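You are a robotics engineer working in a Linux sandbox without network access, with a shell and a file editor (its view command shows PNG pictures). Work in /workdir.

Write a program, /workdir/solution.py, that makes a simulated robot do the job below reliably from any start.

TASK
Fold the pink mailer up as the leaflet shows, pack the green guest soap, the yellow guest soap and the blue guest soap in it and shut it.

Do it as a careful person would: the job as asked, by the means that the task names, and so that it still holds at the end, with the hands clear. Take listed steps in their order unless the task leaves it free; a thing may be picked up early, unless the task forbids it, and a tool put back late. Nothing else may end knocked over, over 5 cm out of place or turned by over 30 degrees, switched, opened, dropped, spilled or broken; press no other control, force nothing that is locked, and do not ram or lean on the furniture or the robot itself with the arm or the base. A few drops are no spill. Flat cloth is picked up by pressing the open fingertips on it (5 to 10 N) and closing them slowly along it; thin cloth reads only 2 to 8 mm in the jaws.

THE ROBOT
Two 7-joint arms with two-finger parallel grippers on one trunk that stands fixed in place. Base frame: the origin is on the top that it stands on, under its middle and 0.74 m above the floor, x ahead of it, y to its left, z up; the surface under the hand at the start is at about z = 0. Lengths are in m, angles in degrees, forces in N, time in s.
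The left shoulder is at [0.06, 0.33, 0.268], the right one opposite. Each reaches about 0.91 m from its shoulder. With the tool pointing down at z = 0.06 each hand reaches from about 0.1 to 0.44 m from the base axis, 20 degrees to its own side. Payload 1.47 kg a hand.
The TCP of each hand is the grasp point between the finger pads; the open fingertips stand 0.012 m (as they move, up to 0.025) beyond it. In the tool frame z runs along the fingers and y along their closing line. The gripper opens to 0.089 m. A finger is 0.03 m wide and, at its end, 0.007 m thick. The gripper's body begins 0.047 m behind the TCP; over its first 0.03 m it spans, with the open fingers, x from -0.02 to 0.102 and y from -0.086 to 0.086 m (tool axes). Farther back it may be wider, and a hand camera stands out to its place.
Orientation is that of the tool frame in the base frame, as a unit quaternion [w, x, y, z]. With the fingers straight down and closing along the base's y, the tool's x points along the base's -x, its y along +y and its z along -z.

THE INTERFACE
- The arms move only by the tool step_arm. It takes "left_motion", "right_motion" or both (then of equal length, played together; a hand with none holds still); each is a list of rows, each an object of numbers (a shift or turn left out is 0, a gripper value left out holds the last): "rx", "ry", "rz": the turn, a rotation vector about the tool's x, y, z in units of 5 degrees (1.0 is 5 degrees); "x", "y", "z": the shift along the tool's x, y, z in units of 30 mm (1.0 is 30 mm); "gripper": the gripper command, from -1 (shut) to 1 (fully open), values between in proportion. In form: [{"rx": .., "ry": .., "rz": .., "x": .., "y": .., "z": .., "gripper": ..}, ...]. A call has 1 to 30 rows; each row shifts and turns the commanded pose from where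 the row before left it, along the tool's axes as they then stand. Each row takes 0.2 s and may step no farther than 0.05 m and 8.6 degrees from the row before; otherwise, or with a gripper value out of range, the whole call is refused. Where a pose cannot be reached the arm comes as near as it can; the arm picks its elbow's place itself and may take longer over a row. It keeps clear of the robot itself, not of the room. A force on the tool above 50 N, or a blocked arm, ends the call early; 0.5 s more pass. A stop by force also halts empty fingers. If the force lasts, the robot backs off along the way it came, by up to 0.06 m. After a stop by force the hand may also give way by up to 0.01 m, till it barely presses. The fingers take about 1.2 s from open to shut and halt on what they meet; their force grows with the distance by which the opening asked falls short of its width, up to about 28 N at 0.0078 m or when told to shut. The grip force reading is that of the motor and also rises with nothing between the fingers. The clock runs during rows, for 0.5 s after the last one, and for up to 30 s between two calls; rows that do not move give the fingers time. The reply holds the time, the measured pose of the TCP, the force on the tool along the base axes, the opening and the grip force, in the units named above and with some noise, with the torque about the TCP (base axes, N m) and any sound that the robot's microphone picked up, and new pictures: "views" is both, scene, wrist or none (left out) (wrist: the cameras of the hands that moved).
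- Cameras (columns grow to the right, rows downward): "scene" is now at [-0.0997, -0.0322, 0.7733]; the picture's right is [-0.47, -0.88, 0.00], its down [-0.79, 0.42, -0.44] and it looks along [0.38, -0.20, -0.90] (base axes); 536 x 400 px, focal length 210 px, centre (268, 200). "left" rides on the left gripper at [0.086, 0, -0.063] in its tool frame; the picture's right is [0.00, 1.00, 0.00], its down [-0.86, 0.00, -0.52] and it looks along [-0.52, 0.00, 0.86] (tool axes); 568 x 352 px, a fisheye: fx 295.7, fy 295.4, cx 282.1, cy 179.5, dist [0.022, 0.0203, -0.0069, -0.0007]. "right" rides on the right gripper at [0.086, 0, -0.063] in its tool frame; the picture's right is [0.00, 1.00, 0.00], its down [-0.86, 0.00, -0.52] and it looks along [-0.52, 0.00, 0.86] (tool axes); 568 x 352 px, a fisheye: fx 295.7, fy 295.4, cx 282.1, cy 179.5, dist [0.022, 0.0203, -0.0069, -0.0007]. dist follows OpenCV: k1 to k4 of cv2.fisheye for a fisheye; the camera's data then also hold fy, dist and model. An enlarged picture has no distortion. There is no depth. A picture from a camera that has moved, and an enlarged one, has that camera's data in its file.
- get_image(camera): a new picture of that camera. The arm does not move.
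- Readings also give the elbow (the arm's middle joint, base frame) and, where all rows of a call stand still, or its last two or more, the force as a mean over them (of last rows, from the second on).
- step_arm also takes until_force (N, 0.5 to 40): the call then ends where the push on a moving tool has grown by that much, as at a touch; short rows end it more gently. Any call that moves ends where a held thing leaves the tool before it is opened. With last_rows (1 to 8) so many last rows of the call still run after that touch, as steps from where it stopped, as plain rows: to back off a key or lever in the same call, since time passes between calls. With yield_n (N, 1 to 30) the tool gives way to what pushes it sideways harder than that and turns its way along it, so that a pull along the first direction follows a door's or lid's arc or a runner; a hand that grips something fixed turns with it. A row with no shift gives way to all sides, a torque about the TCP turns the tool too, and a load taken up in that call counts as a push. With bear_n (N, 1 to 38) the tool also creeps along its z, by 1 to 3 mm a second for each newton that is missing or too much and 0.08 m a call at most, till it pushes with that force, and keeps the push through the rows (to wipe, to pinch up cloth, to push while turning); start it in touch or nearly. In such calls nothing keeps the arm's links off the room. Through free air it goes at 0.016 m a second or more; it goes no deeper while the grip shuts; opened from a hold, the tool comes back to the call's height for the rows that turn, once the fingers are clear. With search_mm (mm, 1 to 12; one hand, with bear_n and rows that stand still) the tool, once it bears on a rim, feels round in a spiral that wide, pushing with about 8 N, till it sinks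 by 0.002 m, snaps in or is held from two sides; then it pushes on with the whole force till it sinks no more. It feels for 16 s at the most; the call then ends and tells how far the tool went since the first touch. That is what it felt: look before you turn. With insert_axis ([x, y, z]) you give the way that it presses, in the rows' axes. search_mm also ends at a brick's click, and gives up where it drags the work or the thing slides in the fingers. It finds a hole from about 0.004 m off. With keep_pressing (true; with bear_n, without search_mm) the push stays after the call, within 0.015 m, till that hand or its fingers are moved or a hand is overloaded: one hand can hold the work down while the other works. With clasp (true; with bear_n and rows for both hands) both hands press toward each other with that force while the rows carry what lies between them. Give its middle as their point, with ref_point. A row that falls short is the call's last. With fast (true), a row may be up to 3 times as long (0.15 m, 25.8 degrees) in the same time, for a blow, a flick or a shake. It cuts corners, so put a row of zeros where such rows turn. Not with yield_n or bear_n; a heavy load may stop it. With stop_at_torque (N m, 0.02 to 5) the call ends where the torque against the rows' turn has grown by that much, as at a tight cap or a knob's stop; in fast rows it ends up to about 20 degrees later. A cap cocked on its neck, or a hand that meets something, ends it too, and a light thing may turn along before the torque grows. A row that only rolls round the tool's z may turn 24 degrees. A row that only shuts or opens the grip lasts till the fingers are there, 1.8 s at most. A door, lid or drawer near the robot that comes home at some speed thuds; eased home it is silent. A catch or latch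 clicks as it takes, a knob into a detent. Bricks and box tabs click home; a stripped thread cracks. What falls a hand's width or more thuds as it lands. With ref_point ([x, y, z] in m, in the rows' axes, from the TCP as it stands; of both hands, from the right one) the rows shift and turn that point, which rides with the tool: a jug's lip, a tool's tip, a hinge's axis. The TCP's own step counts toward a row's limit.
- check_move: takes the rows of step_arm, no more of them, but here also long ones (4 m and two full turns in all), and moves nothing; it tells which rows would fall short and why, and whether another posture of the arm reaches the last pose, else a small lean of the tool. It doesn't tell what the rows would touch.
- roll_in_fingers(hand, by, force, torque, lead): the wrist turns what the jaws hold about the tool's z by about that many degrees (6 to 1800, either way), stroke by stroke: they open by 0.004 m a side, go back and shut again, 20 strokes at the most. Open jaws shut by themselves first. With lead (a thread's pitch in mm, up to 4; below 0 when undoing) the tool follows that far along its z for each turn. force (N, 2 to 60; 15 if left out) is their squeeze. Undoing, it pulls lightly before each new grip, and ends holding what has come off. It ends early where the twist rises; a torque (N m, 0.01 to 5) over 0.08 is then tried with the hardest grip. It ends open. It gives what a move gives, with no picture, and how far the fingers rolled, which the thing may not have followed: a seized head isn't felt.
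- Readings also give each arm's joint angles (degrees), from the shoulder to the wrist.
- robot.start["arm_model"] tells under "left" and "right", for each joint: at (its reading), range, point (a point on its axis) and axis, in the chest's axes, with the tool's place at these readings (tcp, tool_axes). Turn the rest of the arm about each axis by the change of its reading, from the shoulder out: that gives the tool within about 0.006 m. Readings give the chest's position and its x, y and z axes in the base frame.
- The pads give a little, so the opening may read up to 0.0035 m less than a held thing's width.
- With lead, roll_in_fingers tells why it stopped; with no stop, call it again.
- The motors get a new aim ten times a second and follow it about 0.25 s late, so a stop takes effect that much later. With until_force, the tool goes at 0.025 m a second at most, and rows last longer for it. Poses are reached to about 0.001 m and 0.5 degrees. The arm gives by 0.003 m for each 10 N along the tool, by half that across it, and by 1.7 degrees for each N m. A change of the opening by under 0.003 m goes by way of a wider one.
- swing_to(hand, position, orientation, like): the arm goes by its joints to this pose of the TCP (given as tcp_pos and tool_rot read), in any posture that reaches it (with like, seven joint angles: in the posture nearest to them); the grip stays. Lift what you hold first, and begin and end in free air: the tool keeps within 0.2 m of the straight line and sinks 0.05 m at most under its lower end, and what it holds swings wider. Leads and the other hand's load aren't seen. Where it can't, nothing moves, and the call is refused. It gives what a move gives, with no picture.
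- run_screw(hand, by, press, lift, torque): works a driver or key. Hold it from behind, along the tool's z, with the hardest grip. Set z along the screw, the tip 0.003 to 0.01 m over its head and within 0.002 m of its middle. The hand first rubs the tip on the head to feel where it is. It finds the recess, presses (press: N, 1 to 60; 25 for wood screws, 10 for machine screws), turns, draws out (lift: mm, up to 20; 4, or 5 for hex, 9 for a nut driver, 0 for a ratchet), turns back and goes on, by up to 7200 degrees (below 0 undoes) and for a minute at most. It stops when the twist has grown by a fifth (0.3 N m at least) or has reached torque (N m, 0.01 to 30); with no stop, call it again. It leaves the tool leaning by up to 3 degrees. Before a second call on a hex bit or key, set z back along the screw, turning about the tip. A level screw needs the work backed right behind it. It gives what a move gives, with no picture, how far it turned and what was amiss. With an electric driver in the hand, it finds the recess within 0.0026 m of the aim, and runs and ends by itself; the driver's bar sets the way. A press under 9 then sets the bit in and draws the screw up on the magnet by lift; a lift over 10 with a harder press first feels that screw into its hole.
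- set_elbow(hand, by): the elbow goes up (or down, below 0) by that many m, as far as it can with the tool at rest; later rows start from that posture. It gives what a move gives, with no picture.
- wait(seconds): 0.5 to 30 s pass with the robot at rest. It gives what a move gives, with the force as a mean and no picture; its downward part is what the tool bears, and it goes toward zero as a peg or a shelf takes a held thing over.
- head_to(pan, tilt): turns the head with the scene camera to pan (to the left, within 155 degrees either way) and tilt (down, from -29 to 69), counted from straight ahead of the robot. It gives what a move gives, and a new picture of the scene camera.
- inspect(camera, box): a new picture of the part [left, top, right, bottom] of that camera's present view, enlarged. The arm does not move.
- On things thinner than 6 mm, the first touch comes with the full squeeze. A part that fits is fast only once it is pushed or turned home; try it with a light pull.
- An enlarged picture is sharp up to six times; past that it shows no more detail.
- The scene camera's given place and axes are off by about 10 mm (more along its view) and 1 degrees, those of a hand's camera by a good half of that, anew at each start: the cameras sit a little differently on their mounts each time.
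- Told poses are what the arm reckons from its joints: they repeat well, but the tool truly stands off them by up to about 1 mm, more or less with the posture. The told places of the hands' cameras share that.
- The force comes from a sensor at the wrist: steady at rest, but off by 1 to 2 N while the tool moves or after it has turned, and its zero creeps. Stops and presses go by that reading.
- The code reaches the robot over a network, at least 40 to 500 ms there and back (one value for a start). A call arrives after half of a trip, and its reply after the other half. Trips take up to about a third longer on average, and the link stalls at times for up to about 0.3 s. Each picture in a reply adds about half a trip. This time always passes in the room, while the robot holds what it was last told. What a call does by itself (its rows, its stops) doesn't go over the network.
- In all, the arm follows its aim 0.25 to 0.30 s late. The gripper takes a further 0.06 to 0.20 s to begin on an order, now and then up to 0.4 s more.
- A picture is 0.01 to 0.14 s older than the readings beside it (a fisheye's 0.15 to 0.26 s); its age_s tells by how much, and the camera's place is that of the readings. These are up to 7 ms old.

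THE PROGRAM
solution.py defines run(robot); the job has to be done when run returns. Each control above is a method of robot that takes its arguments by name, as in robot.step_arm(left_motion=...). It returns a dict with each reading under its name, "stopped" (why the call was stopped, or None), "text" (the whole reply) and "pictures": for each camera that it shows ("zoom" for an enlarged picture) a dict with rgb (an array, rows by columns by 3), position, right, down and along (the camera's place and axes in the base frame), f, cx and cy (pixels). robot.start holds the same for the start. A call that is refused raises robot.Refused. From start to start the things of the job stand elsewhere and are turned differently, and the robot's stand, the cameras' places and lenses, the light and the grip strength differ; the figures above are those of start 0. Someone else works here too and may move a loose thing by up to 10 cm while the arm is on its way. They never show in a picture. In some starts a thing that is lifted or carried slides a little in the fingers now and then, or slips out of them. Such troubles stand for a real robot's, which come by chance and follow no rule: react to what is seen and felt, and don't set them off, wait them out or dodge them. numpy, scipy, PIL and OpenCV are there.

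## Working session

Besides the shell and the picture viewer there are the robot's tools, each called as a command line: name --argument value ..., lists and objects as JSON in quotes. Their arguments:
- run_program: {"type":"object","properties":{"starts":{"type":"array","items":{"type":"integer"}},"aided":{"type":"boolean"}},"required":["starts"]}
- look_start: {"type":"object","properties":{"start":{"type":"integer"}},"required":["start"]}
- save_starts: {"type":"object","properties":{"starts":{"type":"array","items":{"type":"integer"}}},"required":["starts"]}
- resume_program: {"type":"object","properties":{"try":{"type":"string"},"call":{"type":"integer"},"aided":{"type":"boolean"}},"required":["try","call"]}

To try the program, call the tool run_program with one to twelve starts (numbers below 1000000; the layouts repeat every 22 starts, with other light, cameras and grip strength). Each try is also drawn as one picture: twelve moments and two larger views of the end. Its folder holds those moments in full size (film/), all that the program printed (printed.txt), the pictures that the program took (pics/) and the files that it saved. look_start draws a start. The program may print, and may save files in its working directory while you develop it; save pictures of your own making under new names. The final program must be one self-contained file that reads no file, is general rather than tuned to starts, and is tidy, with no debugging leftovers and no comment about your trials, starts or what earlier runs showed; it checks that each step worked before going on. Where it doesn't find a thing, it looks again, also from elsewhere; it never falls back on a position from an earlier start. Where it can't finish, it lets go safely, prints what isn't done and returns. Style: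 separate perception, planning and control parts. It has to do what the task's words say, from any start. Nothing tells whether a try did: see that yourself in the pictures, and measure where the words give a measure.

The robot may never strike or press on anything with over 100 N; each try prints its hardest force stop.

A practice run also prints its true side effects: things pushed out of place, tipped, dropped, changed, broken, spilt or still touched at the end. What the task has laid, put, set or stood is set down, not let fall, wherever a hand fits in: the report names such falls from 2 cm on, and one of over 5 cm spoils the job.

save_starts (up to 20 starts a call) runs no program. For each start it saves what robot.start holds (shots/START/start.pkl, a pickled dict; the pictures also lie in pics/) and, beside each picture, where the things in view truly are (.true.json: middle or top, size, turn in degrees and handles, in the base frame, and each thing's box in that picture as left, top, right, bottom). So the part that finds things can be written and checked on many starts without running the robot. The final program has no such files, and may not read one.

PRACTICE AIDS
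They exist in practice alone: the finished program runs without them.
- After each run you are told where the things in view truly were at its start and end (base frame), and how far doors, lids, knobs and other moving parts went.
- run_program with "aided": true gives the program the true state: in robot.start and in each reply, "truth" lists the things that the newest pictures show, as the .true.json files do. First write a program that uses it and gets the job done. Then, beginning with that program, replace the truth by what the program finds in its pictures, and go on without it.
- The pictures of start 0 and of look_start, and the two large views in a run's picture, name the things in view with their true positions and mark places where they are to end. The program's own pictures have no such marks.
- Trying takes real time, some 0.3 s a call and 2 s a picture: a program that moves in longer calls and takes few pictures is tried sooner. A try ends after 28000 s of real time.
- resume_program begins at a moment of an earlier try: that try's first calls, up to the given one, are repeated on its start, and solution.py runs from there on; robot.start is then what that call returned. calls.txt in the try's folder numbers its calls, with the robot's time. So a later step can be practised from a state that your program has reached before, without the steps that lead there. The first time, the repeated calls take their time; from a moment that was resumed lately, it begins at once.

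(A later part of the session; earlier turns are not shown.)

```bash
cd /workdir && wc -l src/*.py && cat src/a_base.py
```

```text
  307 src/a_base.py
  438 src/b_perception.py
  553 src/c_planning.py
  173 src/d_control.py
  422 src/e_job.py
 1893 total
"""Fold the pink mailer as its leaflet shows, pack the three guest soaps in it and shut it.

Lengths are in mm, angles in degrees and forces in N. The file has five parts: models, perception,
planning, control and the job itself.

A hand's pose is an array of seven numbers: the point between its fingertips (x, y, z), the bearing of its
camera, the lean of its wrist toward x and toward y, and the gap between its fingers.
"""
import functools
import heapq
import itertools
import math
import re

import cv2
import numpy as np
from scipy import ndimage
from scipy.spatial.transform import Rotation

# ======================================================================================================
# Models: geometry, the robot and the things
# ======================================================================================================

LEFT, RIGHT = -1, 1
NAME = {LEFT: "left", RIGHT: "right"}
WIDE = 88.8                                 # gap of the open fingers
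PAD = 6.4                                   # thickness of a fingertip
BLADE = 15.0                                # half the width of a fingertip
TO_END, TO_MIDDLE, TO_FRONT = 0, 180, 270   # which way a hand's camera points over the mailer
BASE = {LEFT: np.array([60, 330]), RIGHT: np.array([60, -330])}
POSTS = np.array([(0, 0), *BASE.values()])  # the mast and the bases of the arms
SOAPS, SOAP_SIZE = ("green", "yellow", "blue"), np.array([70.0, 45.0, 20.0])


class Trouble(Exception):
    """A move did not go as planned."""


def sin(angle):
    return math.sin(math.radians(angle))


def cos(angle):
    return math.cos(math.radians(angle))


def wrap(angle):
    return (angle + 180) % 360 - 180


def bearing(vector):
    return math.degrees(math.atan2(vector[1], vector[0]))


def spin(angle):
    return np.array([[cos(angle), -sin(angle)], [sin(angle), cos(angle)]])


def turn(rotation_vector):
    return Rotation.from_rotvec(np.radians(rotation_vector)).as_matrix()


def shifted(pose, xy=(0, 0), z=0):
    return pose + np.array([xy[0], xy[1], z, 0, 0, 0, 0])


def at_height(pose, z):
    return shifted(pose, z=z - pose[2])


def with_gap(pose, gap):
    return np.append(pose[:6], gap)


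def finger_reach(gap):
    """How far the fingertips stand beyond the TCP."""
    return float(np.interp(gap, [0, 20, 40, 60, 75, WIDE], [24.5, 25.3, 24.3, 21.2, 17.4, 12.3]))


def tool_axes(pose):
    c, s = cos(pose[3]), sin(pose[3])
    return turn([-pose[5], pose[4], 0]) @ np.array([[c, s, 0], [s, -c, 0], [0, 0, -1]])


def tcp_of(pose):
    axes = tool_axes(pose)
    return pose[:3] - axes[:, 2] * finger_reach(pose[6]), axes


def drawn_back(pose, distance):
    return pose - np.append(tool_axes(pose)[:, 2] * distance, np.zeros(4))


def pose_change(a, b):
    change = b - a
    change[3] = wrap(change[3])
    return change


def steps_needed(a, b, pace, turn_pace=7):
    change = pose_change(a, b)
    return max(1, math.ceil(np.linalg.norm(change[:3]) / pace), math.ceil(np.linalg.norm(change[3:6]) / turn_pace))


def between(a, b, steps):
    """Even steps from pose a to pose b; the fingers go to their new gap at once."""
    return [with_gap(b - pose_change(a, b) * (1 - k / steps), b[6]) for k in range(1, steps + 1)]


def sampled(path, pace, turn_pace):
    legs = [between(a, b, steps_needed(a, b, pace, turn_pace)) for a, b in zip(path, path[1:])]
    return sum(legs, [path[0]])


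def block_points(*limits):
    """A grid of points through a block, given the low and high end along each axis."""
    lines = [np.linspace(low, high, 2 + int((high - low) / 22)) for low, high in limits]
    return np.stack(np.meshgrid(*lines), -1).reshape(-1, len(limits))


HAND_SHAPES = {}


def hand_points(pose):
    """Points that fill the hand: fingers, knuckles, body, plug and camera."""
    gap = round(pose[6])
    if gap not in HAND_SHAPES:
        half, body = gap / 2, 47.5 + finger_reach(gap)
        points = np.vstack([
            block_points((-BLADE, BLADE), (half, half + PAD), (0, 41)),
            block_points((-8, 8), (half + PAD, half + 13.4), (10, 41)),
            block_points((-14, 14), (half, half + 26), (50, 60)),
            block_points((-7, 7), (40, 50 + 0.39 * gap), (58 + 0.15 * gap, 72 + 0.15 * gap)),
            block_points((-23, 23), (0, 48), (body, body + 30)),
            block_points((-30, 30), (0, 46), (body + 30, body + 75)),
            block_points((-32, 32), (0, 32), (body + 75, body + 220)),
            block_points((-53, -30), (0, 13), (body + 29, body + 75)),
            block_points((30, 80), (0, 10), (body + 45, body + 70)),
            block_points((72, 103), (0, 12), (body + 13, body + 50))])
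        HAND_SHAPES[gap] = np.vstack([points * [1, 1, -1], points * [1, -1, -1]])
    return pose[:3] + HAND_SHAPES[gap] @ tool_axes(pose).T


class Frame:
    """A place and a turn on the table."""

    def __init__(self, x, y, yaw):
        self.xy, self.yaw = np.array([x, y], float), float(yaw)

    def way(self, X, Y):
        return spin(self.yaw) @ [X, Y]

    def point(self, X, Y, z=0):
        return np.append(self.xy + self.way(X, Y), z)

    def placed(self, points):
        return np.concatenate([points[..., :2] @ spin(self.yaw).T + self.xy, points[..., 2:]], -1)

    def local(self, points):
        return np.concatenate([(points[..., :2] - self.xy) @ spin(self.yaw), points[..., 2:]], -1)

    def toward(self, other, part):
        return Frame(*(self.xy + (other.xy - self.xy) * part), self.yaw + wrap(other.yaw - self.yaw) * part)

    def off(self, other, radius=150):
        """How far a point at that radius may lie from where the other frame would put it."""
        return np.linalg.norm(self.xy - other.xy) + radius * abs(math.radians(wrap(self.yaw - other.yaw)))

    def pose(self, side, X, Y, z, camera, out=0, back=0, gap=0, at=(0, 0, 0)):
        """A pose as for the right hand, mirrored for the left one; `at` is the point of the fingers that is meant."""
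        pose = np.array([*self.point(side * X, Y, z), self.yaw + 90 + side * (camera - 90),
                         *self.way(side * out, back), gap])
        if any(at):
            pose[:3] -= tool_axes(pose) @ [at[0], side * at[1], at[2]]
        return pose


def mailer_panels():
    """The flat blank: each panel's parent, a point of its crease, the way to its free edge, and its outline.

    X runs along the box toward the right arm, and Y from the middle of the bottom toward the lid.
    """
    def across(half):
        return half + [(-x, y) for x, y in half[::-1]]

    def along(half):
        return half + [(x, -y) for x, y in half[::-1]]

    panels = {
        "bottom": (None, (0, 0), (0, 1), across([(103.2, -51.5), (103.2, 51.5)])),
        "front": ("bottom", (0, -51.5), (0, -1),
                  across([(100, -51.5), (100, -104.5), (11, -104.5), (8, -97), (3, -94)])),
        "back": ("bottom", (0, 51.5), (0, 1), across([(100, 51.5), (100, 104.5)])),
        "lid": ("back", (0, 104.5), (0, 1), across([(92, 104.5), (92, 204.3)])),
        "tuck": ("lid", (0, 204.3), (0, 1), across([(87.5, 204.3), (86.7, 232), (84.5, 240), (78.5, 247), (69, 250)])),
    }
    ear = [(100, 54.7), (143.5, 54.7), (147, 58), (147, 87.8), (123, 100.7), (100, 102.7)]
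    wing = [(92, 107), (103, 110), (114, 118), (126, 131), (135.7, 148), (135.7, 182), (92, 197)]
    for side in NAME:
        for name, parent, outline in (
                ("front ear", "front", [(x, -y) for x, y in ear]),
                ("back ear", "back", ear),
                ("wing", "lid", wing),
                ("outer", "bottom", along([(103.2, 53), (156.2, 53)])),
                ("top", ("outer", side), along([(156.2, 48.7), (163.2, 48.5)])),
                ("inner", ("top", side), along([(163.2, 48.5), (214.2, 47), (214.2, 10), (217, 8.5)]))):
            panels[name, side] = (parent, (side * outline[0][0], 0), (side, 0), [(side * x, y) for x, y in outline])
    return {name: (parent, crease, out, np.array(outline, float))
            for name, (parent, crease, out, outline) in panels.items()}


PANELS = mailer_panels()
HALF_CARD = 1.5


def outline_distance(points, outline):
    """How far flat points lie outside an outline; below zero inside it."""
    sides = np.roll(outline, -1, 0) - outline
    to = points[:, None, :2] - outline
    along = np.clip((to * sides).sum(2) / (sides * sides).sum(1), 0, 1)
    distance = np.linalg.norm(to - along[..., None] * sides, axis=2).min(1)
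    cross = sides[:, 0] * to[..., 1] - sides[:, 1] * to[..., 0]
    crossings = ((to[..., 1] < 0) != (to[..., 1] < sides[:, 1])) & (cross * sides[:, 1] > 0)
    return np.where(crossings.sum(1) % 2, -distance, distance)


class Mailer(Frame):
    """Where the mailer lies and how far each of its creases is folded."""

    def __init__(self, x, y, yaw, folds=()):
        super().__init__(x, y, yaw)
        self.folds = {**dict.fromkeys(PANELS, 0.0), **dict(folds)}

    def moved(self, place):
        return Mailer(*place.xy, place.yaw, self.folds)

    def folded(self, folds):
        return Mailer(*self.xy, self.yaw, {**self.folds, **dict(folds)})

    def panel_frames(self):
        """For each panel, the turn and shift that take a point (X, Y, 0) of the flat blank to the base frame."""
        frames = {None: (turn([0, 0, self.yaw]), self.point(0, 0, HALF_CARD))}
        folds = turn([np.array([out[1], -out[0], 0]) * self.folds[name] for name, (_, _, out, _) in PANELS.items()])
        for fold, (name, (parent, crease, _, _)) in zip(folds, PANELS.items()):
            axes, origin = frames[parent]
            crease = np.append(crease, 0)
            frames[name] = axes @ fold, origin + axes @ (crease - fold @ crease)
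        del frames[None]
        return frames

    def distance(self, points):
        """How near the points come to the card."""
        gaps = []
        for name, (axes, origin) in self.panel_frames().items():
            flat = (points - origin) @ axes
            beside = np.maximum(outline_distance(flat, PANELS[name][3]), 0)
            gaps.append(np.hypot(beside, np.maximum(abs(flat[:, 2]) - HALF_CARD, 0)))
        return np.min(gaps, 0)


def soap_distance(soap, points):
    beyond = abs(soap.local(points) - [0, 0, SOAP_SIZE[2] / 2]) - SOAP_SIZE / 2
    return np.linalg.norm(np.maximum(beyond, 0), axis=-1)


class Arm:
    """The kinematics of one arm."""

    def __init__(self, model, chest):
        self.at, self.limits = np.array(model["at"]), np.array(model["range"])
        self.points = (np.array(model["point"]) + chest) * 1000
        self.axes = np.array(model["axis"]) / np.linalg.norm(model["axis"], axis=1)[:, None]
        self.tcp = (np.array(model["tcp"]) + chest) * 1000
        self.tool = np.array(model["tool_axes"]).T
        self.base = self.points[0, :2]

    def forward(self, joints):
        """The TCP, the tool's axes, and a point and the direction of each joint's axis."""
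        axes, origin, points, directions = np.eye(3), np.zeros(3), [], []
        for point, axis, step in zip(self.points, self.axes, turn(self.axes * (joints - self.at)[:, None])):
            points.append(axes @ point + origin)
            directions.append(axes @ axis)
            origin, axes = origin + axes @ (point - step @ point), axes @ step
        return axes @ self.tcp + origin, axes @ self.tool, np.array(points), np.array(directions)

    def follow(self, joints, pose, swivel=None):
        """The joint angles that reach a pose with the least motion, or None; `swivel` is a wish for the third."""
        goal, axes = tcp_of(pose)
        for _ in range(40):
            tcp, tool, points, directions = self.forward(joints)
            miss = np.append((goal - tcp) / 300, Rotation.from_matrix(axes @ tool.T).as_rotvec())
            jacobian = np.vstack([np.cross(directions, tcp - points).T / 300, directions.T])
            inverse = jacobian.T @ np.linalg.inv(jacobian @ jacobian.T + 1e-4 * np.eye(6))
            step = np.degrees(inverse @ miss)
            if swivel is not None:
                step += (np.eye(7) - inverse @ jacobian)[2] * (swivel - joints[2])
            size = np.abs(step).max()
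            joints = joints + step * 15 / max(size, 15)
            if size < 1:
                return joints
        return None

    def posture(self, pose, swivel):
        sense, heading = self.axes[0, 2], bearing(pose[:2] + 4 * pose[4:6] - self.base)
        guess = np.array([sense * heading, -25, 0, 145, 0, 50, sense * wrap(heading - pose[3])])
        joints = self.follow(guess, pose, swivel)
        return None if joints is None else np.append(joints[:6], wrap(joints[6]))
```

```bash
cd /workdir && cat src/c_planning.py
```

```text
# ======================================================================================================
# Planning: the strokes that fold the card, where to work, and how the arms get there
# ======================================================================================================
# Card springs back by about two fifths of a fold, so each crease is bent well past where it is to stay.

CRUISE = 250                                # height of the fingertips between jobs, above the standing lid
AHEAD = Frame(0, 0, -90)                    # the mailer is worked on with its lid away from the robot
LOOKOUT = (240, 305, 330, 90, 12, -5)
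OUTLOOKS = ((330, 300, 330, 90, -20, 0), (130, 260, 290, 10, 0, 0), (200, 310, 250, 250, 12, 10), LOOKOUT)
SLOTS, SLOT_Y = (-55, 55, 0), 4             # where the soaps lie in the box
LOW_LIFT, HIGH_LIFT = 28, 70                # a soap is carried over the table and over the box's wall

# Spots on opposite edges where a finger of the left hand and one of the right can take the flat blank between them:
# X, Y and the bearing of the push.
CLASPS = ([((-X, Y, 0), (X, Y, 180)) for X, Y in ((87.5, 223), (135.7, 165), (147, 77), (147, -77))]
          + [((front, -104.5, 90), (end, 250, 270)) for front, end in ((80, 55), (-30, 55), (30, -55), (-80, -55))])
CLASPS = np.array(CLASPS + [spots[::-1] for spots in CLASPS])
BLANK_MIDDLE = np.array([0, 52])
BLANK_CORNERS = np.array([(side * X, Y, 0) for side in NAME for X, Y in (
    (50, -104), (123, -101), (147, -88), (214, -47), (217, 0), (214, 47), (147, 88), (136, 182), (82, 244), (30, 250))])


def sweep(start, end, step):
    return np.linspace(start, end, 1 + max(1, math.ceil(abs(end - start) / step)))


def through(*stages):
    return [values for a, b in zip(stages, stages[1:]) for values in np.linspace(a, b, 9)]


def card_point(folds, panel, X, Y, inward=0):
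    """Where a point of the flat blank gets to in the mailer's frame, and the way its panel faces."""
    axes, origin = Mailer(0, 0, 0, folds).panel_frames()[panel]
    return axes @ [X, Y, inward] + origin, axes[:, 2]


def lid_slope(folds):
    return folds["back"] + folds["lid"]


def tuck_slope(folds):
    return lid_slope(folds) + folds["tuck"]


def lid_chord(folds):
    """The slope of the line from the back crease to the end of the tuck."""
    return bearing(card_point(folds, "tuck", 0, 250)[0][1:] - [51.5, HALF_CARD])


def side_chord(folds, side):
    """The slope of the line from a side flap's root to its end."""
    X, _, z = card_point(folds, ("inner", side), side * 214.2, 0)[0]
    return bearing([side * X - 103.2, z - HALF_CARD])


def finger_behind(mailer, side, contact, camera, out=0, back=0):
    """The pose in which shut fingertips touch a panel's outer face."""
    point, inward = contact
    pose = mailer.pose(side, *point, camera, out, back)
    outward, axes = -np.append(mailer.way(side * inward[0], inward[1]), inward[2]), tool_axes(pose)
    pose[:3] += outward * (BLADE * abs(outward @ axes[:, 0]) + PAD * abs(outward @ axes[:, 1]))
    return pose


def lid_finger(mailer, side, X, radius, slope, drop=0, lean=0):
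    """A fingertip behind the lid, placed by its distance and slope from the back crease."""
    return mailer.pose(side, X, 51.5 + radius * cos(slope), radius * sin(slope) - drop, TO_FRONT, back=lean,
                       at=(BLADE + 1, 0, 0))


def loosen_lid(mailer, side, bearing_pose):
    """From a fingertip that bears on the tuck's end, up by friction and down again: that leaves the end raised."""
    _, Y, z = mailer.local(bearing_pose[:3])
    radius = Y - 51.5 - BLADE - 1.5
    slopes = [0.5, 1, 2, 3, *sweep(4, 30, 2), 25, 22, 18, 14]
    return ([lid_finger(mailer, side, 0, radius - 2 * (slope / 24) ** 2, slope, -z) for slope in slopes]
            + [lid_finger(mailer, side, 0, 198, 10), lid_finger(mailer, side, 0, 204, 6)])


def raise_lid(mailer, side):
    """From under the raised end of the tuck, up to a right angle and back."""
    def finger(radius, slope):
        drop = np.interp(slope, [2.5, 15, 50, 70], [7, 11, 5, 9])
        return lid_finger(mailer, side, 30, radius, slope, drop, min(22, (slope - 2.5) * 2.5))

    return ([finger(204, 2.5), finger(199, 2.5)] + [finger(194, slope) for slope in sweep(2.5, 95, 3.5)]
            + [finger(195, slope) for slope in sweep(85, 50, 9)] + [finger(212, 50), finger(255, 60)])


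def stand_lid(mailer, side, top, X=-30):
    """Pushes the leaning lid forward to the slope `top`."""
    rest = min(lid_chord(mailer.folds), 85)
    return [lid_finger(mailer, side, X, 200, rest - 6, 10)] + [
        lid_finger(mailer, side, X, np.interp(slope, [90, 140], [186, 163]), slope) for slope in sweep(rest, top, 5)]


def overfold_back(mailer, side):
    """Lays the lid forward, slides down its back and bends the back wall itself, which spares the lid's crease."""
    return stand_lid(mailer, side, 140) + [lid_finger(mailer, side, -30, radius, slope, -HALF_CARD) for radius, slope in (
        (140, 138), (120, 137), (100, 136), (82, 134), (65, 131), (48, 128), (48, 134), (48, 140), (48, 146), (48, 150))]


class Edge:
    """The free edge of a flat flap, as the fingers that pry it up meet it."""

    def __init__(self, mailer, side, crease, out, along, length, gap):
        self.upright, self.length = mailer.pose(side, *crease, 0, TO_FRONT, gap=gap), length
        self.depth, self.span = (PAD, 2 * BLADE) if out[0] else (BLADE, gap + 2 * PAD)
        self.out, self.along = (np.append(mailer.way(side * X, Y), 0) for X, Y in (out, along))

    def pose(self, fold, push, corner=1, below=0, twist=5, roll=0, lean=0):
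        """One corner of the fingertips, `push` into the edge and `below` it."""
        aside = self.along * corner * self.span / 2
        pose = self.upright.copy()
        pose[3:6] += [twist * np.cross(self.out, self.along)[2], *(self.out * lean - self.along * roll)[:2]]
        out, up = spin(fold) @ [self.length, -HALF_CARD] + spin(-lean) @ [0, -below] + [-push, HALF_CARD]
        turned = tool_axes(pose) @ tool_axes(self.upright).T
        pose[:3] += self.out * out + aside + [0, 0, up] - turned @ (aside - self.out * self.depth)
        return pose

    def pry(self, push, harder, top, rise=7):
        """One corner lifts the edge by friction; the other stays low, takes it over and carries it up."""
        first, roll = (math.degrees(math.asin(ratio)) for ratio in (rise / self.length, (rise - 0.5) / self.span))
        path = [self.pose(first * k, push + harder * min(1, 2 * k), roll=roll * k) for k in np.linspace(0.1, 1, 7)]
        push += harder
        path += [self.pose(first, push, twist=twist, roll=roll) for twist in (2, 0)]
        return path + [self.pose(first + (top - first) * k, push * np.interp(k, [0.4, 1], [1, 0.6]), -1, rise - 0.5, -3,
                                 roll * max(0, 1 - 2 * k), 8 * min(1, 2.5 * k)) for k in np.linspace(0, 1, 16) ** 1.15]

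    def follow(self, folds, pushes):
        """Goes with the raised edge; near the top the hand leans away from the lid."""
        return [self.pose(fold, push, -1, 8, 0, np.interp(fold, [60, 85], [0, 18]), np.interp(fold, [60, 85], [8, 0]))
                for fold, push in np.broadcast(folds, pushes)]


def front_edge(mailer, side):
    return Edge(mailer, side, (74, -51.5), (0, -1), (1, 0), 53, 28)


def side_edge(mailer, side):
    return Edge(mailer, side, (103.2, 29), (1, 0), (0, 1), 111, 0)


def front_finger(mailer, side, fold, clear, X=70):
    below = np.interp(fold, [60, 90], [18, 8])
    _, Y, z = card_point({"front": fold}, "front", 0, -104.5 + below * (fold >= 90), -HALF_CARD)[0]
    return mailer.pose(side, X, Y - BLADE - clear, max(2.5, z - below * (fold < 90)), TO_FRONT)


def fold_front(mailer, side, top, X=70):
    rest = min(mailer.folds["front"], 75)
    return [front_finger(mailer, side, rest, 8, X)] + [front_finger(mailer, side, fold, -2, X) for fold in sweep(rest, top, 6)]


def leave_front(mailer, side, top):
    return [front_finger(mailer, side, fold, 0) for fold in sweep(top - 8, 70, 12)] + [
        at_height(front_finger(mailer, side, 70, 0), 75)]


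def ear_finger(mailer, side, wall, fold, clear=0, radius=36, camera=TO_FRONT, out=0, back=0):
    ear, sense = (wall + " ear", RIGHT), PANELS[wall][2][1]
    Y = sense * (51.5 + np.interp(fold, [70, 130], [22, 15 if wall == "back" else 8]))
    contact = card_point({wall: 87, ear: fold}, ear, 100 + radius, Y, -HALF_CARD - clear)
    return finger_behind(mailer, side, contact, camera, out, back)


def fold_back_ear(mailer, side):
    """The way in and the way out. A first stroke from under the wing brings the ear to where a finger fits behind it."""
    def slanted(fold, clear=0):
        return ear_finger(mailer, side, "back", fold, clear, 42, 210, 38, 8)

    def upright(fold, clear=0):
        return ear_finger(mailer, side, "back", fold, clear, np.interp(fold, [35, 90], [50, 36]),
                          back=np.interp(fold, [35, 158], [-25, -30]))

    first = [drawn_back(slanted(-12, 6), 50), slanted(-12, 6), *map(slanted, sweep(-4, 64, 8)), slanted(64, 8)]
    round_it = [mailer.pose(side, 160, -5, 35, 225, 15, -8), mailer.pose(side, 172, 10, 35, TO_FRONT, 0, -22)]
    return (first + round_it + [upright(32, 7), *map(upright, sweep(32, 172, 7))],
            [*map(upright, sweep(160, 100, 12)), upright(92, 12), mailer.pose(side, 125, -15, 90, TO_FRONT, back=-20)])


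def fold_front_ear(mailer, side):
    def finger(fold, clear=0):
        return ear_finger(mailer, side, "front", fold, clear, back=np.interp(fold, [30, 70, 110, 150], [0, -12, -12, 0]))

    return ([at_height(finger(-20, 8), 90), finger(-20, 8), *map(finger, sweep(-10, 172, 7))],
            [*map(finger, sweep(160, 100, 12)), finger(92, 12), mailer.pose(side, 125, -35, 90, TO_FRONT, back=-12)])


def side_grip(mailer, side, X, z, gap):
    return mailer.pose(side, X, -24, z, TO_FRONT, gap=gap)


def roll_side(mailer, side):
    """Shut fingers roll the side flap over the ears and open on top of it; the inner one then hooks it down.

    An open finger gives way to a push on its back, so the fingers stay shut for as long as they push sideways.
    """
    outer, top, inner = (("outer", RIGHT), ("top", RIGHT), ("inner", RIGHT))
    rest = {(name, RIGHT): mailer.folds[name, side] for name in ("outer", "top", "inner")}
    bent = min(max(rest[top] + rest[inner], 0), 70)

    def finger(fold, bend, clear=0):
        X, _, z = card_point({outer: fold, top: bend / 2, inner: bend / 2}, inner, 214.2, 0, -HALF_CARD)[0]
        slope = max(90, fold + bend)
        return side_grip(mailer, side, X + clear + PAD - 10 * cos(slope), z - 10 * sin(slope), 0)

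    return ([finger(rest[outer], bent, 20)] + [finger(fold, bent) for fold in sweep(rest[outer], 90, 5)]
            + [finger(90, bend) for bend in sweep(bent, 88, 8)]
            + [side_grip(mailer, side, 63.5 + 18.5 * gap / 54, 62, gap) for gap in sweep(0, 54, 4.5)]
            + [side_grip(mailer, side, 82, z, 54) for z in (62, 62, 62, 58, 54, 48, 42)])


def pinch_side(mailer, side):
    """Goes down astride the rolled flap and shuts low on it, which stands the inner wall upright."""
    return [side_grip(mailer, side, *values) for values in (
        (86.5, 41, 54), (86.5, 40, 38), (86.5, 7, 38), (92, 7, 38), (92, 7, 26), (96, 7, 26), (96, 7, 18),
        (100, 7, 18), (100, 7, 0))]


def tuck_grip(mailer, side, X, gap, above=0, depth=25, **folds):
    folds = {**mailer.folds, **folds}
    _, Y, z = card_point(folds, "tuck", 0, 204.3 + depth + above)[0]
    return mailer.pose(side, X, Y, z, TO_MIDDLE, back=90 - tuck_slope(folds), gap=gap)


def tuck_finger(side, mailer, clear):
    """A finger that hangs past the edge of the raised tuck."""
    _, Y, z = card_point(mailer.folds, "tuck", 0, 223)[0]
    thickness = np.interp(z, [7, 11], [PAD, 13.4])
    return mailer.pose(side, 87.5 + thickness + clear, Y + 7 * sin(tuck_slope(mailer.folds)), max(0, z - 26), TO_FRONT)


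def edge_finger(spot, camera, lean, mailer, clear):
    """A finger on the table, flat against the blank's edge and leaning along it."""
    edge = Frame(*mailer.point(*spot[:2])[:2], mailer.yaw + spot[2])
    return edge.pose(RIGHT, -PAD - clear, -12 * np.sign(lean), BLADE * abs(sin(lean)), camera, back=lean)


def finger_path(finger, stages):
    path = [finger(stage, 8) for stage in stages]
    return [drawn_back(path[0], 150), *path, drawn_back(path[-1], 150)]


def slide(mailer, start, goal):
    """The mailer at stages along its way from one place to another."""
    stages = 5 + int(abs(wrap(goal.yaw - start.yaw)) / 6)
    return [mailer.moved(start.toward(goal, part)) for part in np.linspace(0, 1, stages)]


def fold_wing(mailer, side):
    def finger(fold, clear=0):
        wing = ("wing", RIGHT)
        contact = card_point({**mailer.folds, wing: fold}, wing, 129, 170.5, -HALF_CARD - clear)
        return finger_behind(mailer, side, contact, TO_FRONT, np.interp(fold, [90, 140], [15, 0]),
                             np.interp(fold, [20, 80], [0, -15]))

    return ([finger(-8, 8), *map(finger, sweep(0, 163, 7))],
            [*map(finger, sweep(151, 91, 12)), finger(80, 12), shifted(finger(80, 12), z=60)])


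def fold_tuck(mailer, side):
    """A fingertip on the bent tuck's edge takes it round, and lets it come back."""
    def finger(more, tuck):
        _, Y, z = card_point({**mailer.folds, "lid": mailer.folds["lid"] + more, "tuck": tuck}, "tuck", 0, 250, -HALF_CARD)[0]
        return mailer.pose(side, -25, Y, z, TO_FRONT, back=-15)

    path = [finger(*folds) for folds in through((0, mailer.folds["tuck"]), (3, 55), (5, 100), (0, 60))]
    return [shifted(path[0], z=10)] + path


def tuck_in(mailer, side):
    """Astride the tuck's crease, the front finger curls the tuck under; the back one then brings the lid down."""
    def fingers(slope, tuck, depth):
        folds = {**mailer.folds, "lid": slope - mailer.folds["back"], "tuck": tuck}
        _, Y, z = card_point(folds, "tuck", 0, 204.3 + depth, -HALF_CARD)[0]
        return mailer.pose(side, -10, Y, z, TO_END, back=-15, gap=45, at=(0, 22.5, 0))

    path = [fingers(*stage) for stage in through((lid_slope(mailer.folds), mailer.folds["tuck"], 32), (146, 70, 32),
                                                 (147, 127, 32), (155, 131, 28), (167, 114, 19))]
    return [shifted(path[0], z=10)] + path + [shifted(path[-1], mailer.way(0, -10))]


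def lower_lid(mailer, side, slope):
    """Comes down on the lid and turns it to that slope."""
    def finger(lid, clear=0):
        _, Y, z = card_point({**mailer.folds, "lid": lid}, "lid", 0, 192.5, -HALF_CARD - clear)[0]
        return mailer.pose(side, -25, Y, z, TO_FRONT, at=(BLADE, 0, 0))

    return [finger(mailer.folds["lid"], 10), *map(finger, sweep(mailer.folds["lid"], slope - mailer.folds["back"], 2.5))]


def is_packed(mailer, soap):
    corners = mailer.local(soap.placed(block_points((-35, 35), (-22.5, 22.5))))
    return (abs(corners - [0, SLOT_Y]) <= [87, 46]).all()


class Grasp:
    """One hand's hold on a soap: `quarter` turns from along it, and a lean toward the hand's camera."""

    def __init__(self, side, quarter, lean):
        self.side, self.quarter, self.lean = side, quarter, lean
        self.width = SOAP_SIZE[1 - quarter % 2]
        self.open, self.tight = min(WIDE, self.width + 21), self.width - 8

    def pose(self, soap, lift, gap):
        along = Frame(*soap.xy, soap.yaw + 90 * self.quarter)
        return along.pose(RIGHT, 8 * np.sign(self.lean) * (abs(self.lean) < 20), 0,
                          lift + 9 + BLADE * abs(sin(self.lean)), TO_END, self.lean, gap=gap)


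class Planner:
    """Chooses places, grasps and postures that keep the arms clear of the room and of the things."""

    def __init__(self, start):
        self.arms = {side: Arm(start["arm_model"][NAME[side]], np.array(start["chest position"])) for side in NAME}
        self.low, self.high = np.array([-260.0, -425]), np.array([590.0, 425])
        self.scene, self.lead, self.stations = None, LEFT, {}

    def lay_out(self, scene):
        """Sets where the mailer lies for each stage. The lead hand is the one with more of the table beside it."""
        table, self.scene = scene.table, scene
        self.low[1], self.high[1] = min(-425, table.low[1] - 25), max(425, table.high[1] + 25)
        self.lead = LEFT if table.high[1] > -table.low[1] else RIGHT
        aside, edge = -self.lead, table.high[0]
        flat = min(100, table.free_ahead(-5 * aside, 45) - 292, table.free_ahead(10 * aside, 90) - 260)
        if edge < flat + 265:
            flat = max(flat, edge - 175)
        x = min(255, edge - 45)
        self.stations = {name: Frame(X, Y * aside, AHEAD.yaw) for name, (X, Y) in {
            "flat": (flat, 10), "lid": (min(190, table.free_ahead(100 * aside, 120) - 178), 100),
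            "front": (min(240, x), 15), -self.lead: (x, 55), self.lead: (x, -55), "shut": (min(245, x), 130)}.items()}

    def leeway(self, side, joints):
        """How far a posture is from the mast, from where walls may stand, from the joints' ends and from a dead point."""
        if joints is None:
            return -math.inf
        arm = self.arms[side]
        _, _, points, axes = arm.forward(joints)
        links = np.array([points[2], points[3] + 50 * axes[3], points[3] - 50 * axes[3],
                          points[4] + 30 * axes[5], points[4] - 30 * axes[5], points[6]])[:, :2]
        room = min((links - self.low).min(), (self.high - links).min(), np.linalg.norm(links, axis=1).min() - 15) - 50
        dead_point = math.hypot(joints[1], abs(joints[2]) - 90) - 15
        return min(room, 4 * (joints - arm.limits[:, 0] - 1).min(), 4 * (arm.limits[:, 1] - joints - 1).min(), 4 * dead_point)

    def way_in(self, side, pose):
        """From a gate on the arm's own side, where it can swing freely, round its base to above a pose."""
        base = self.arms[side].base
        radius, heading = np.linalg.norm(pose[:2] - base), bearing(pose[:2] - base)
        outward = 10 * side - heading
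        stages = np.linspace([280, heading + outward, CRUISE, pose[3] + outward, 0, 0, pose[6]],
                             [radius, heading, max(CRUISE, pose[2]), *pose[3:]], 2 + int(abs(outward) / 12))
        return [np.array([*(base + spin(heading)[:, 0] * radius), *rest]) for radius, heading, *rest in stages]

    def rehearse(self, side, path):
        """The best posture at the gate for the way in, along a path and out again."""
        return self.best_posture(side, sampled(self.way_in(side, path[0]) + path + self.way_in(side, path[-1])[::-1], 90, 25))

    def best_posture(self, side, poses):
        """The least leeway on the way through some poses, and the posture at the first that leaves most of it."""
        arm, best = self.arms[side], (-math.inf, None)
        for swivel in (20, 0, 40, 30, 55, -20):
            joints = first = arm.posture(poses[0], swivel)
            least = self.leeway(side, joints)
            for pose in poses:
                if least <= best[0]:
                    break
                joints = arm.follow(joints, pose)
                least = min(least, self.leeway(side, joints))
            if least > best[0]:
                best = least, first
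            if least > 20:
                break
        return best

    def is_free(self, side, path, margin=4):
        points = np.vstack([hand_points(pose) for pose in sampled(self.way_in(side, path[0]) + path, 40, 20)])
        room = min(self.scene.room_around(points).min(), self.scene.to_soaps(points).min())
        return room > margin and self.rehearse(side, path)[0] > 0

    def turning_places(self):
        """Places in the middle of the table by way of which the flat blank can be turned round."""
        x = min(self.scene.table.high[0] - 75, 250)
        return [Frame(*([x - back, y] - spin(yaw) @ BLANK_MIDDLE), yaw)
                for back in (0, 40, 80) for y in (0, -70, 70) for yaw in range(0, 360, 10)]

    def likely_clasps(self, start, goal):
        """The clasps that, by a rough test, have room all the way from one place to another."""
        scene, table = self.scene, self.scene.table
        stages = [start.toward(goal, part) for part in np.linspace(0, 1, 7)]
        corners = np.array([stage.placed(BLANK_CORNERS) for stage in stages])
        room = np.minimum(table.at(table.to_thing, corners), scene.to_soaps(corners)).min(1)
        if room.min() < min(10, room[0] - 1):
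            return []
        tips = np.stack([stage.placed(CLASPS * [1, 1, 0]) for stage in stages], 2)
        arms = tips[..., :2] - POSTS[1:, None]
        reach, across = np.linalg.norm(arms, axis=-1), (tips[:, 0] - tips[:, 1])[:, None]
        apart = (arms[..., 0] * across[..., 1] - arms[..., 1] * across[..., 0]) / reach
        beyond = (arms * across[..., :2]).sum(-1) / reach * [[-1], [1]]
        good = ((reach > 105) & (reach < 580) & (arms[..., 0] > 0.15 * reach) & (np.maximum(apart, beyond) > 110)
                & (scene.room_around(tips + [0, 0, 80]) > 30))
        return CLASPS[good.all((1, 2))]

    def leans(self, side, spot, stages):
        """The leans at which a finger at that spot keeps its wrist off the arm's base and spares the table's edge."""
        for lean in (0, 12, -12, 22, -22, 32, -32):
            path = [edge_finger(spot, 90, lean, stage, 8) for stage in stages]
            if (all(np.linalg.norm(drawn_back(pose, 300)[:2] - BASE[side]) > 240 for pose in path)
                    and self.scene.table.spares_edge(path)):
                yield lean

    def clasping_fingers(self, spots, stages):
        """A finger of each hand that can stay at its spot on the blank's edge through those stages, or None."""
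        leans, fingers = [list(self.leans(side, spot, stages)) for side, spot in zip(NAME, spots)], {}
        for side, spot, choice in zip(NAME, spots, leans if all(leans) else ()):
            for lean, camera in itertools.product(choice, (90 * side, -90 * side)):
                fingers[side] = functools.partial(edge_finger, spot, camera, lean)
                if self.is_free(side, finger_path(fingers[side], stages)):
                    break
            else:
                return None
        return fingers or None

    def next_slide(self, station):
        """The stages and the two fingers of the first in the shortest series of slides to a station."""
        mailer, count = self.scene.mailer, itertools.count()
        if lid_chord(mailer.folds) > 8:
            return slide(mailer, mailer, station), {side: functools.partial(tuck_finger, side) for side in NAME}

        def slides_from(start, cost, first):
            for goal in unreached:
                if abs(wrap(goal.yaw - start.yaw)) < 85:
                    left = (goal is not station) * (0.5 + goal.off(station, 400) / 400)
                    heapq.heappush(queue, (cost + left, next(count), cost + 1, start, goal, first))

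        queue, unreached = [], [station, *self.turning_places()]
        slides_from(mailer, 0, None)
        while queue:
            *_, cost, start, goal, first = heapq.heappop(queue)
            for spots in self.likely_clasps(start, goal) if goal in unreached else ():
                stages = slide(mailer, start, goal)
                fingers = self.clasping_fingers(spots, stages)
                if fingers:
                    if goal is station:
                        return first or (stages, fingers)
                    unreached.remove(goal)
                    slides_from(goal, cost, first or (stages, fingers))
                    break
        raise Trouble("there is no room to slide the blank")

    def in_the_way(self, soap, margin=25):
        """Whether a soap lies where the unfolded mailer will be or pass."""
        mailer, points = self.scene.mailer, soap.placed(block_points((-35, 35), (-22.5, 22.5), (0, 0)))
        places = [self.stations[name] for name in ("lid", "front", LEFT, RIGHT)]
        if abs(wrap(mailer.yaw - AHEAD.yaw)) > 85:
            places += self.turning_places()[:36:2]
        if lid_slope(mailer.folds) < 30:
            places += slide(mailer, mailer, self.stations["flat"])
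        return Mailer(0, 0, 0).distance(np.vstack([place.local(points) for place in places])).min() < margin

    def _passes(self, colour, grasp, stages, gap):
        """Whether hand and soap keep clear through the stages, each a place of the soap and its lift."""
        scene = self.scene
        hand = np.vstack([hand_points(grasp.pose(soap, lift, gap)) for soap, lift in stages])
        load = [soap.placed(block_points((-35, 35), (-22.5, 22.5), (lift, lift + 20))) for soap, lift in stages if lift > 9]
        points = np.vstack([hand, *load])
        near = points[(np.linalg.norm(points[:, :2] - scene.mailer.xy, axis=1) < 280) & (points[:, 2] < 210)]
        return (scene.room_around(points).min() > 8 and scene.to_soaps(points, colour).min() > 2
                and (scene.mailer.distance(near) > np.where(near[:, 2] > 20, 11, 2.5)).all())

    def nearer_side(self, place):
        return min(NAME, key=lambda side: np.linalg.norm(place.xy - self.arms[side].base))

    def grasps(self, colour, soap, quarters, leans):
        sides = [self.nearer_side(soap)] + [-self.nearer_side(soap)] * (abs(soap.xy[1]) < 200).item()
        for side, lean, quarter in itertools.product(sides, leans, quarters):
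            grasp = Grasp(side, quarter, lean)
            for grasp.open in (grasp.open, grasp.width + 9):
                if self._passes(colour, grasp, [(soap, 0), (soap, 9)], grasp.open):
                    if self.rehearse(side, [grasp.pose(soap, 0, grasp.open)])[0] > 0:
                        yield grasp
                    break

    def route(self, colour, grasp, ending):
        """A short, low and clear way for a soap round the arm's base and on through the stages of `ending`, or None."""
        soap, base = self.scene.soaps[colour], self.arms[grasp.side].base

        def polar(place, lift):
            heading = bearing(place.xy - base)
            return np.array([np.linalg.norm(place.xy - base), heading, wrap(place.yaw + 90 * grasp.quarter - heading), lift])

        def stage(node):
            radius, heading, twist, lift = origin + cell * node
            return Frame(*(base + spin(heading)[:, 0] * radius), heading + twist - 90 * grasp.quarter), lift

        def is_clear(node):
            return self._passes(colour, grasp, [stage(node)], grasp.width)

        origin, cell = polar(soap, LOW_LIFT), np.array([20, 4, 15, HIGH_LIFT - LOW_LIFT])
        goal, steps = np.round((polar(*ending[0]) - origin) / cell), np.array(list(itertools.product((-1, 0, 1), repeat=4)))
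        queue, seen = [(0, 0, [(0, 0, 0, 0)])], set()
        while queue and len(seen) < 1500:
            _, cost, nodes = heapq.heappop(queue)
            last = nodes[-1]
            if last in seen or cost and is_clear(last) and not is_clear(np.mean(nodes[-2:], 0)):
                continue
            seen.add(last)
            if cost and not is_clear(last):
                continue
            if (last == goal).all():
                stages = [(soap, 0), (soap, LOW_LIFT), *map(stage, nodes[1:-1]), *ending]
                path = [grasp.pose(place, lift, grasp.tight) for place, lift in stages]
                return path if self.rehearse(grasp.side, path)[0] > 0 else None
            for node in last + steps[last[3] + steps[:, 3] >= 0]:
                spent = cost + np.linalg.norm(node - last) + 0.3 * node[3] ** 2
                heapq.heappush(queue, (spent + 3 * np.linalg.norm(node - goal), spent, nodes + [tuple(node)]))
        return None

    def packing(self, colour):
        """A grasp and a path that take a soap to a free place in the box, or None."""
        mailer, soaps = self.scene.mailer, self.scene.soaps
        others = [mailer.local(soap.xy)[0] for name, soap in soaps.items() if name != colour and is_packed(mailer, soap)]
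        slot = max(SLOTS, key=lambda X: min([abs(X - other) for other in others] + [45]))
        for grasp in self.grasps(colour, soaps[colour], (0, 2), (15,)):
            ending = [(Frame(*mailer.point(X, Y)[:2], mailer.yaw - 90 - 90 * grasp.quarter), lift)
                      for X, Y, lift in ((140 * grasp.side, -20, HIGH_LIFT), (slot, -10, HIGH_LIFT),
                                         (slot, SLOT_Y - 2, HIGH_LIFT), (slot, SLOT_Y, 3))]
            path = self.route(colour, grasp, ending)
            if path:
                return grasp, path
        return None

    def parking(self, colour):
        """A grasp and a path that set a soap aside, lying so that it can be packed from there."""
        table, soap = self.scene.table, self.scene.soaps[colour]
        for grasp in self.grasps(colour, soap, (0, 2, 1, 3), (0, 15, -15, 30, -30, -42)):
            base = self.arms[grasp.side].base
            spots = [Frame(*(base + spin(heading)[:, 0] * radius), heading - 180 * (grasp.quarter > 1))
                     for radius in (180, 210, 250, 290, 330) for heading in range(-100, 101, 5)]
            spots = [spot for spot in spots if table.at(table.inset, spot.xy) > 38
                     and table.at(table.to_thing, spot.xy) > 65 and self.scene.to_soaps(spot.point(0, 0), colour) > 50]
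            spots.sort(key=lambda spot: np.linalg.norm(spot.xy - soap.xy))
            good = (spot for spot in spots if not self.in_the_way(spot, 37)
                    and self._passes(colour, grasp, [(spot, 0)], grasp.width + 12)
                    and self.rehearse(grasp.side, [grasp.pose(spot, 0, grasp.open)])[0] > 0
                    and any(self.grasps(colour, spot, (0, 2), (15,))))
            for spot in itertools.islice(good, 3):
                path = self.route(colour, grasp, [(spot, LOW_LIFT), (spot, 0)])
                if path:
                    return grasp, path
        raise Trouble(f"there is no way to move the {colour} soap")
```

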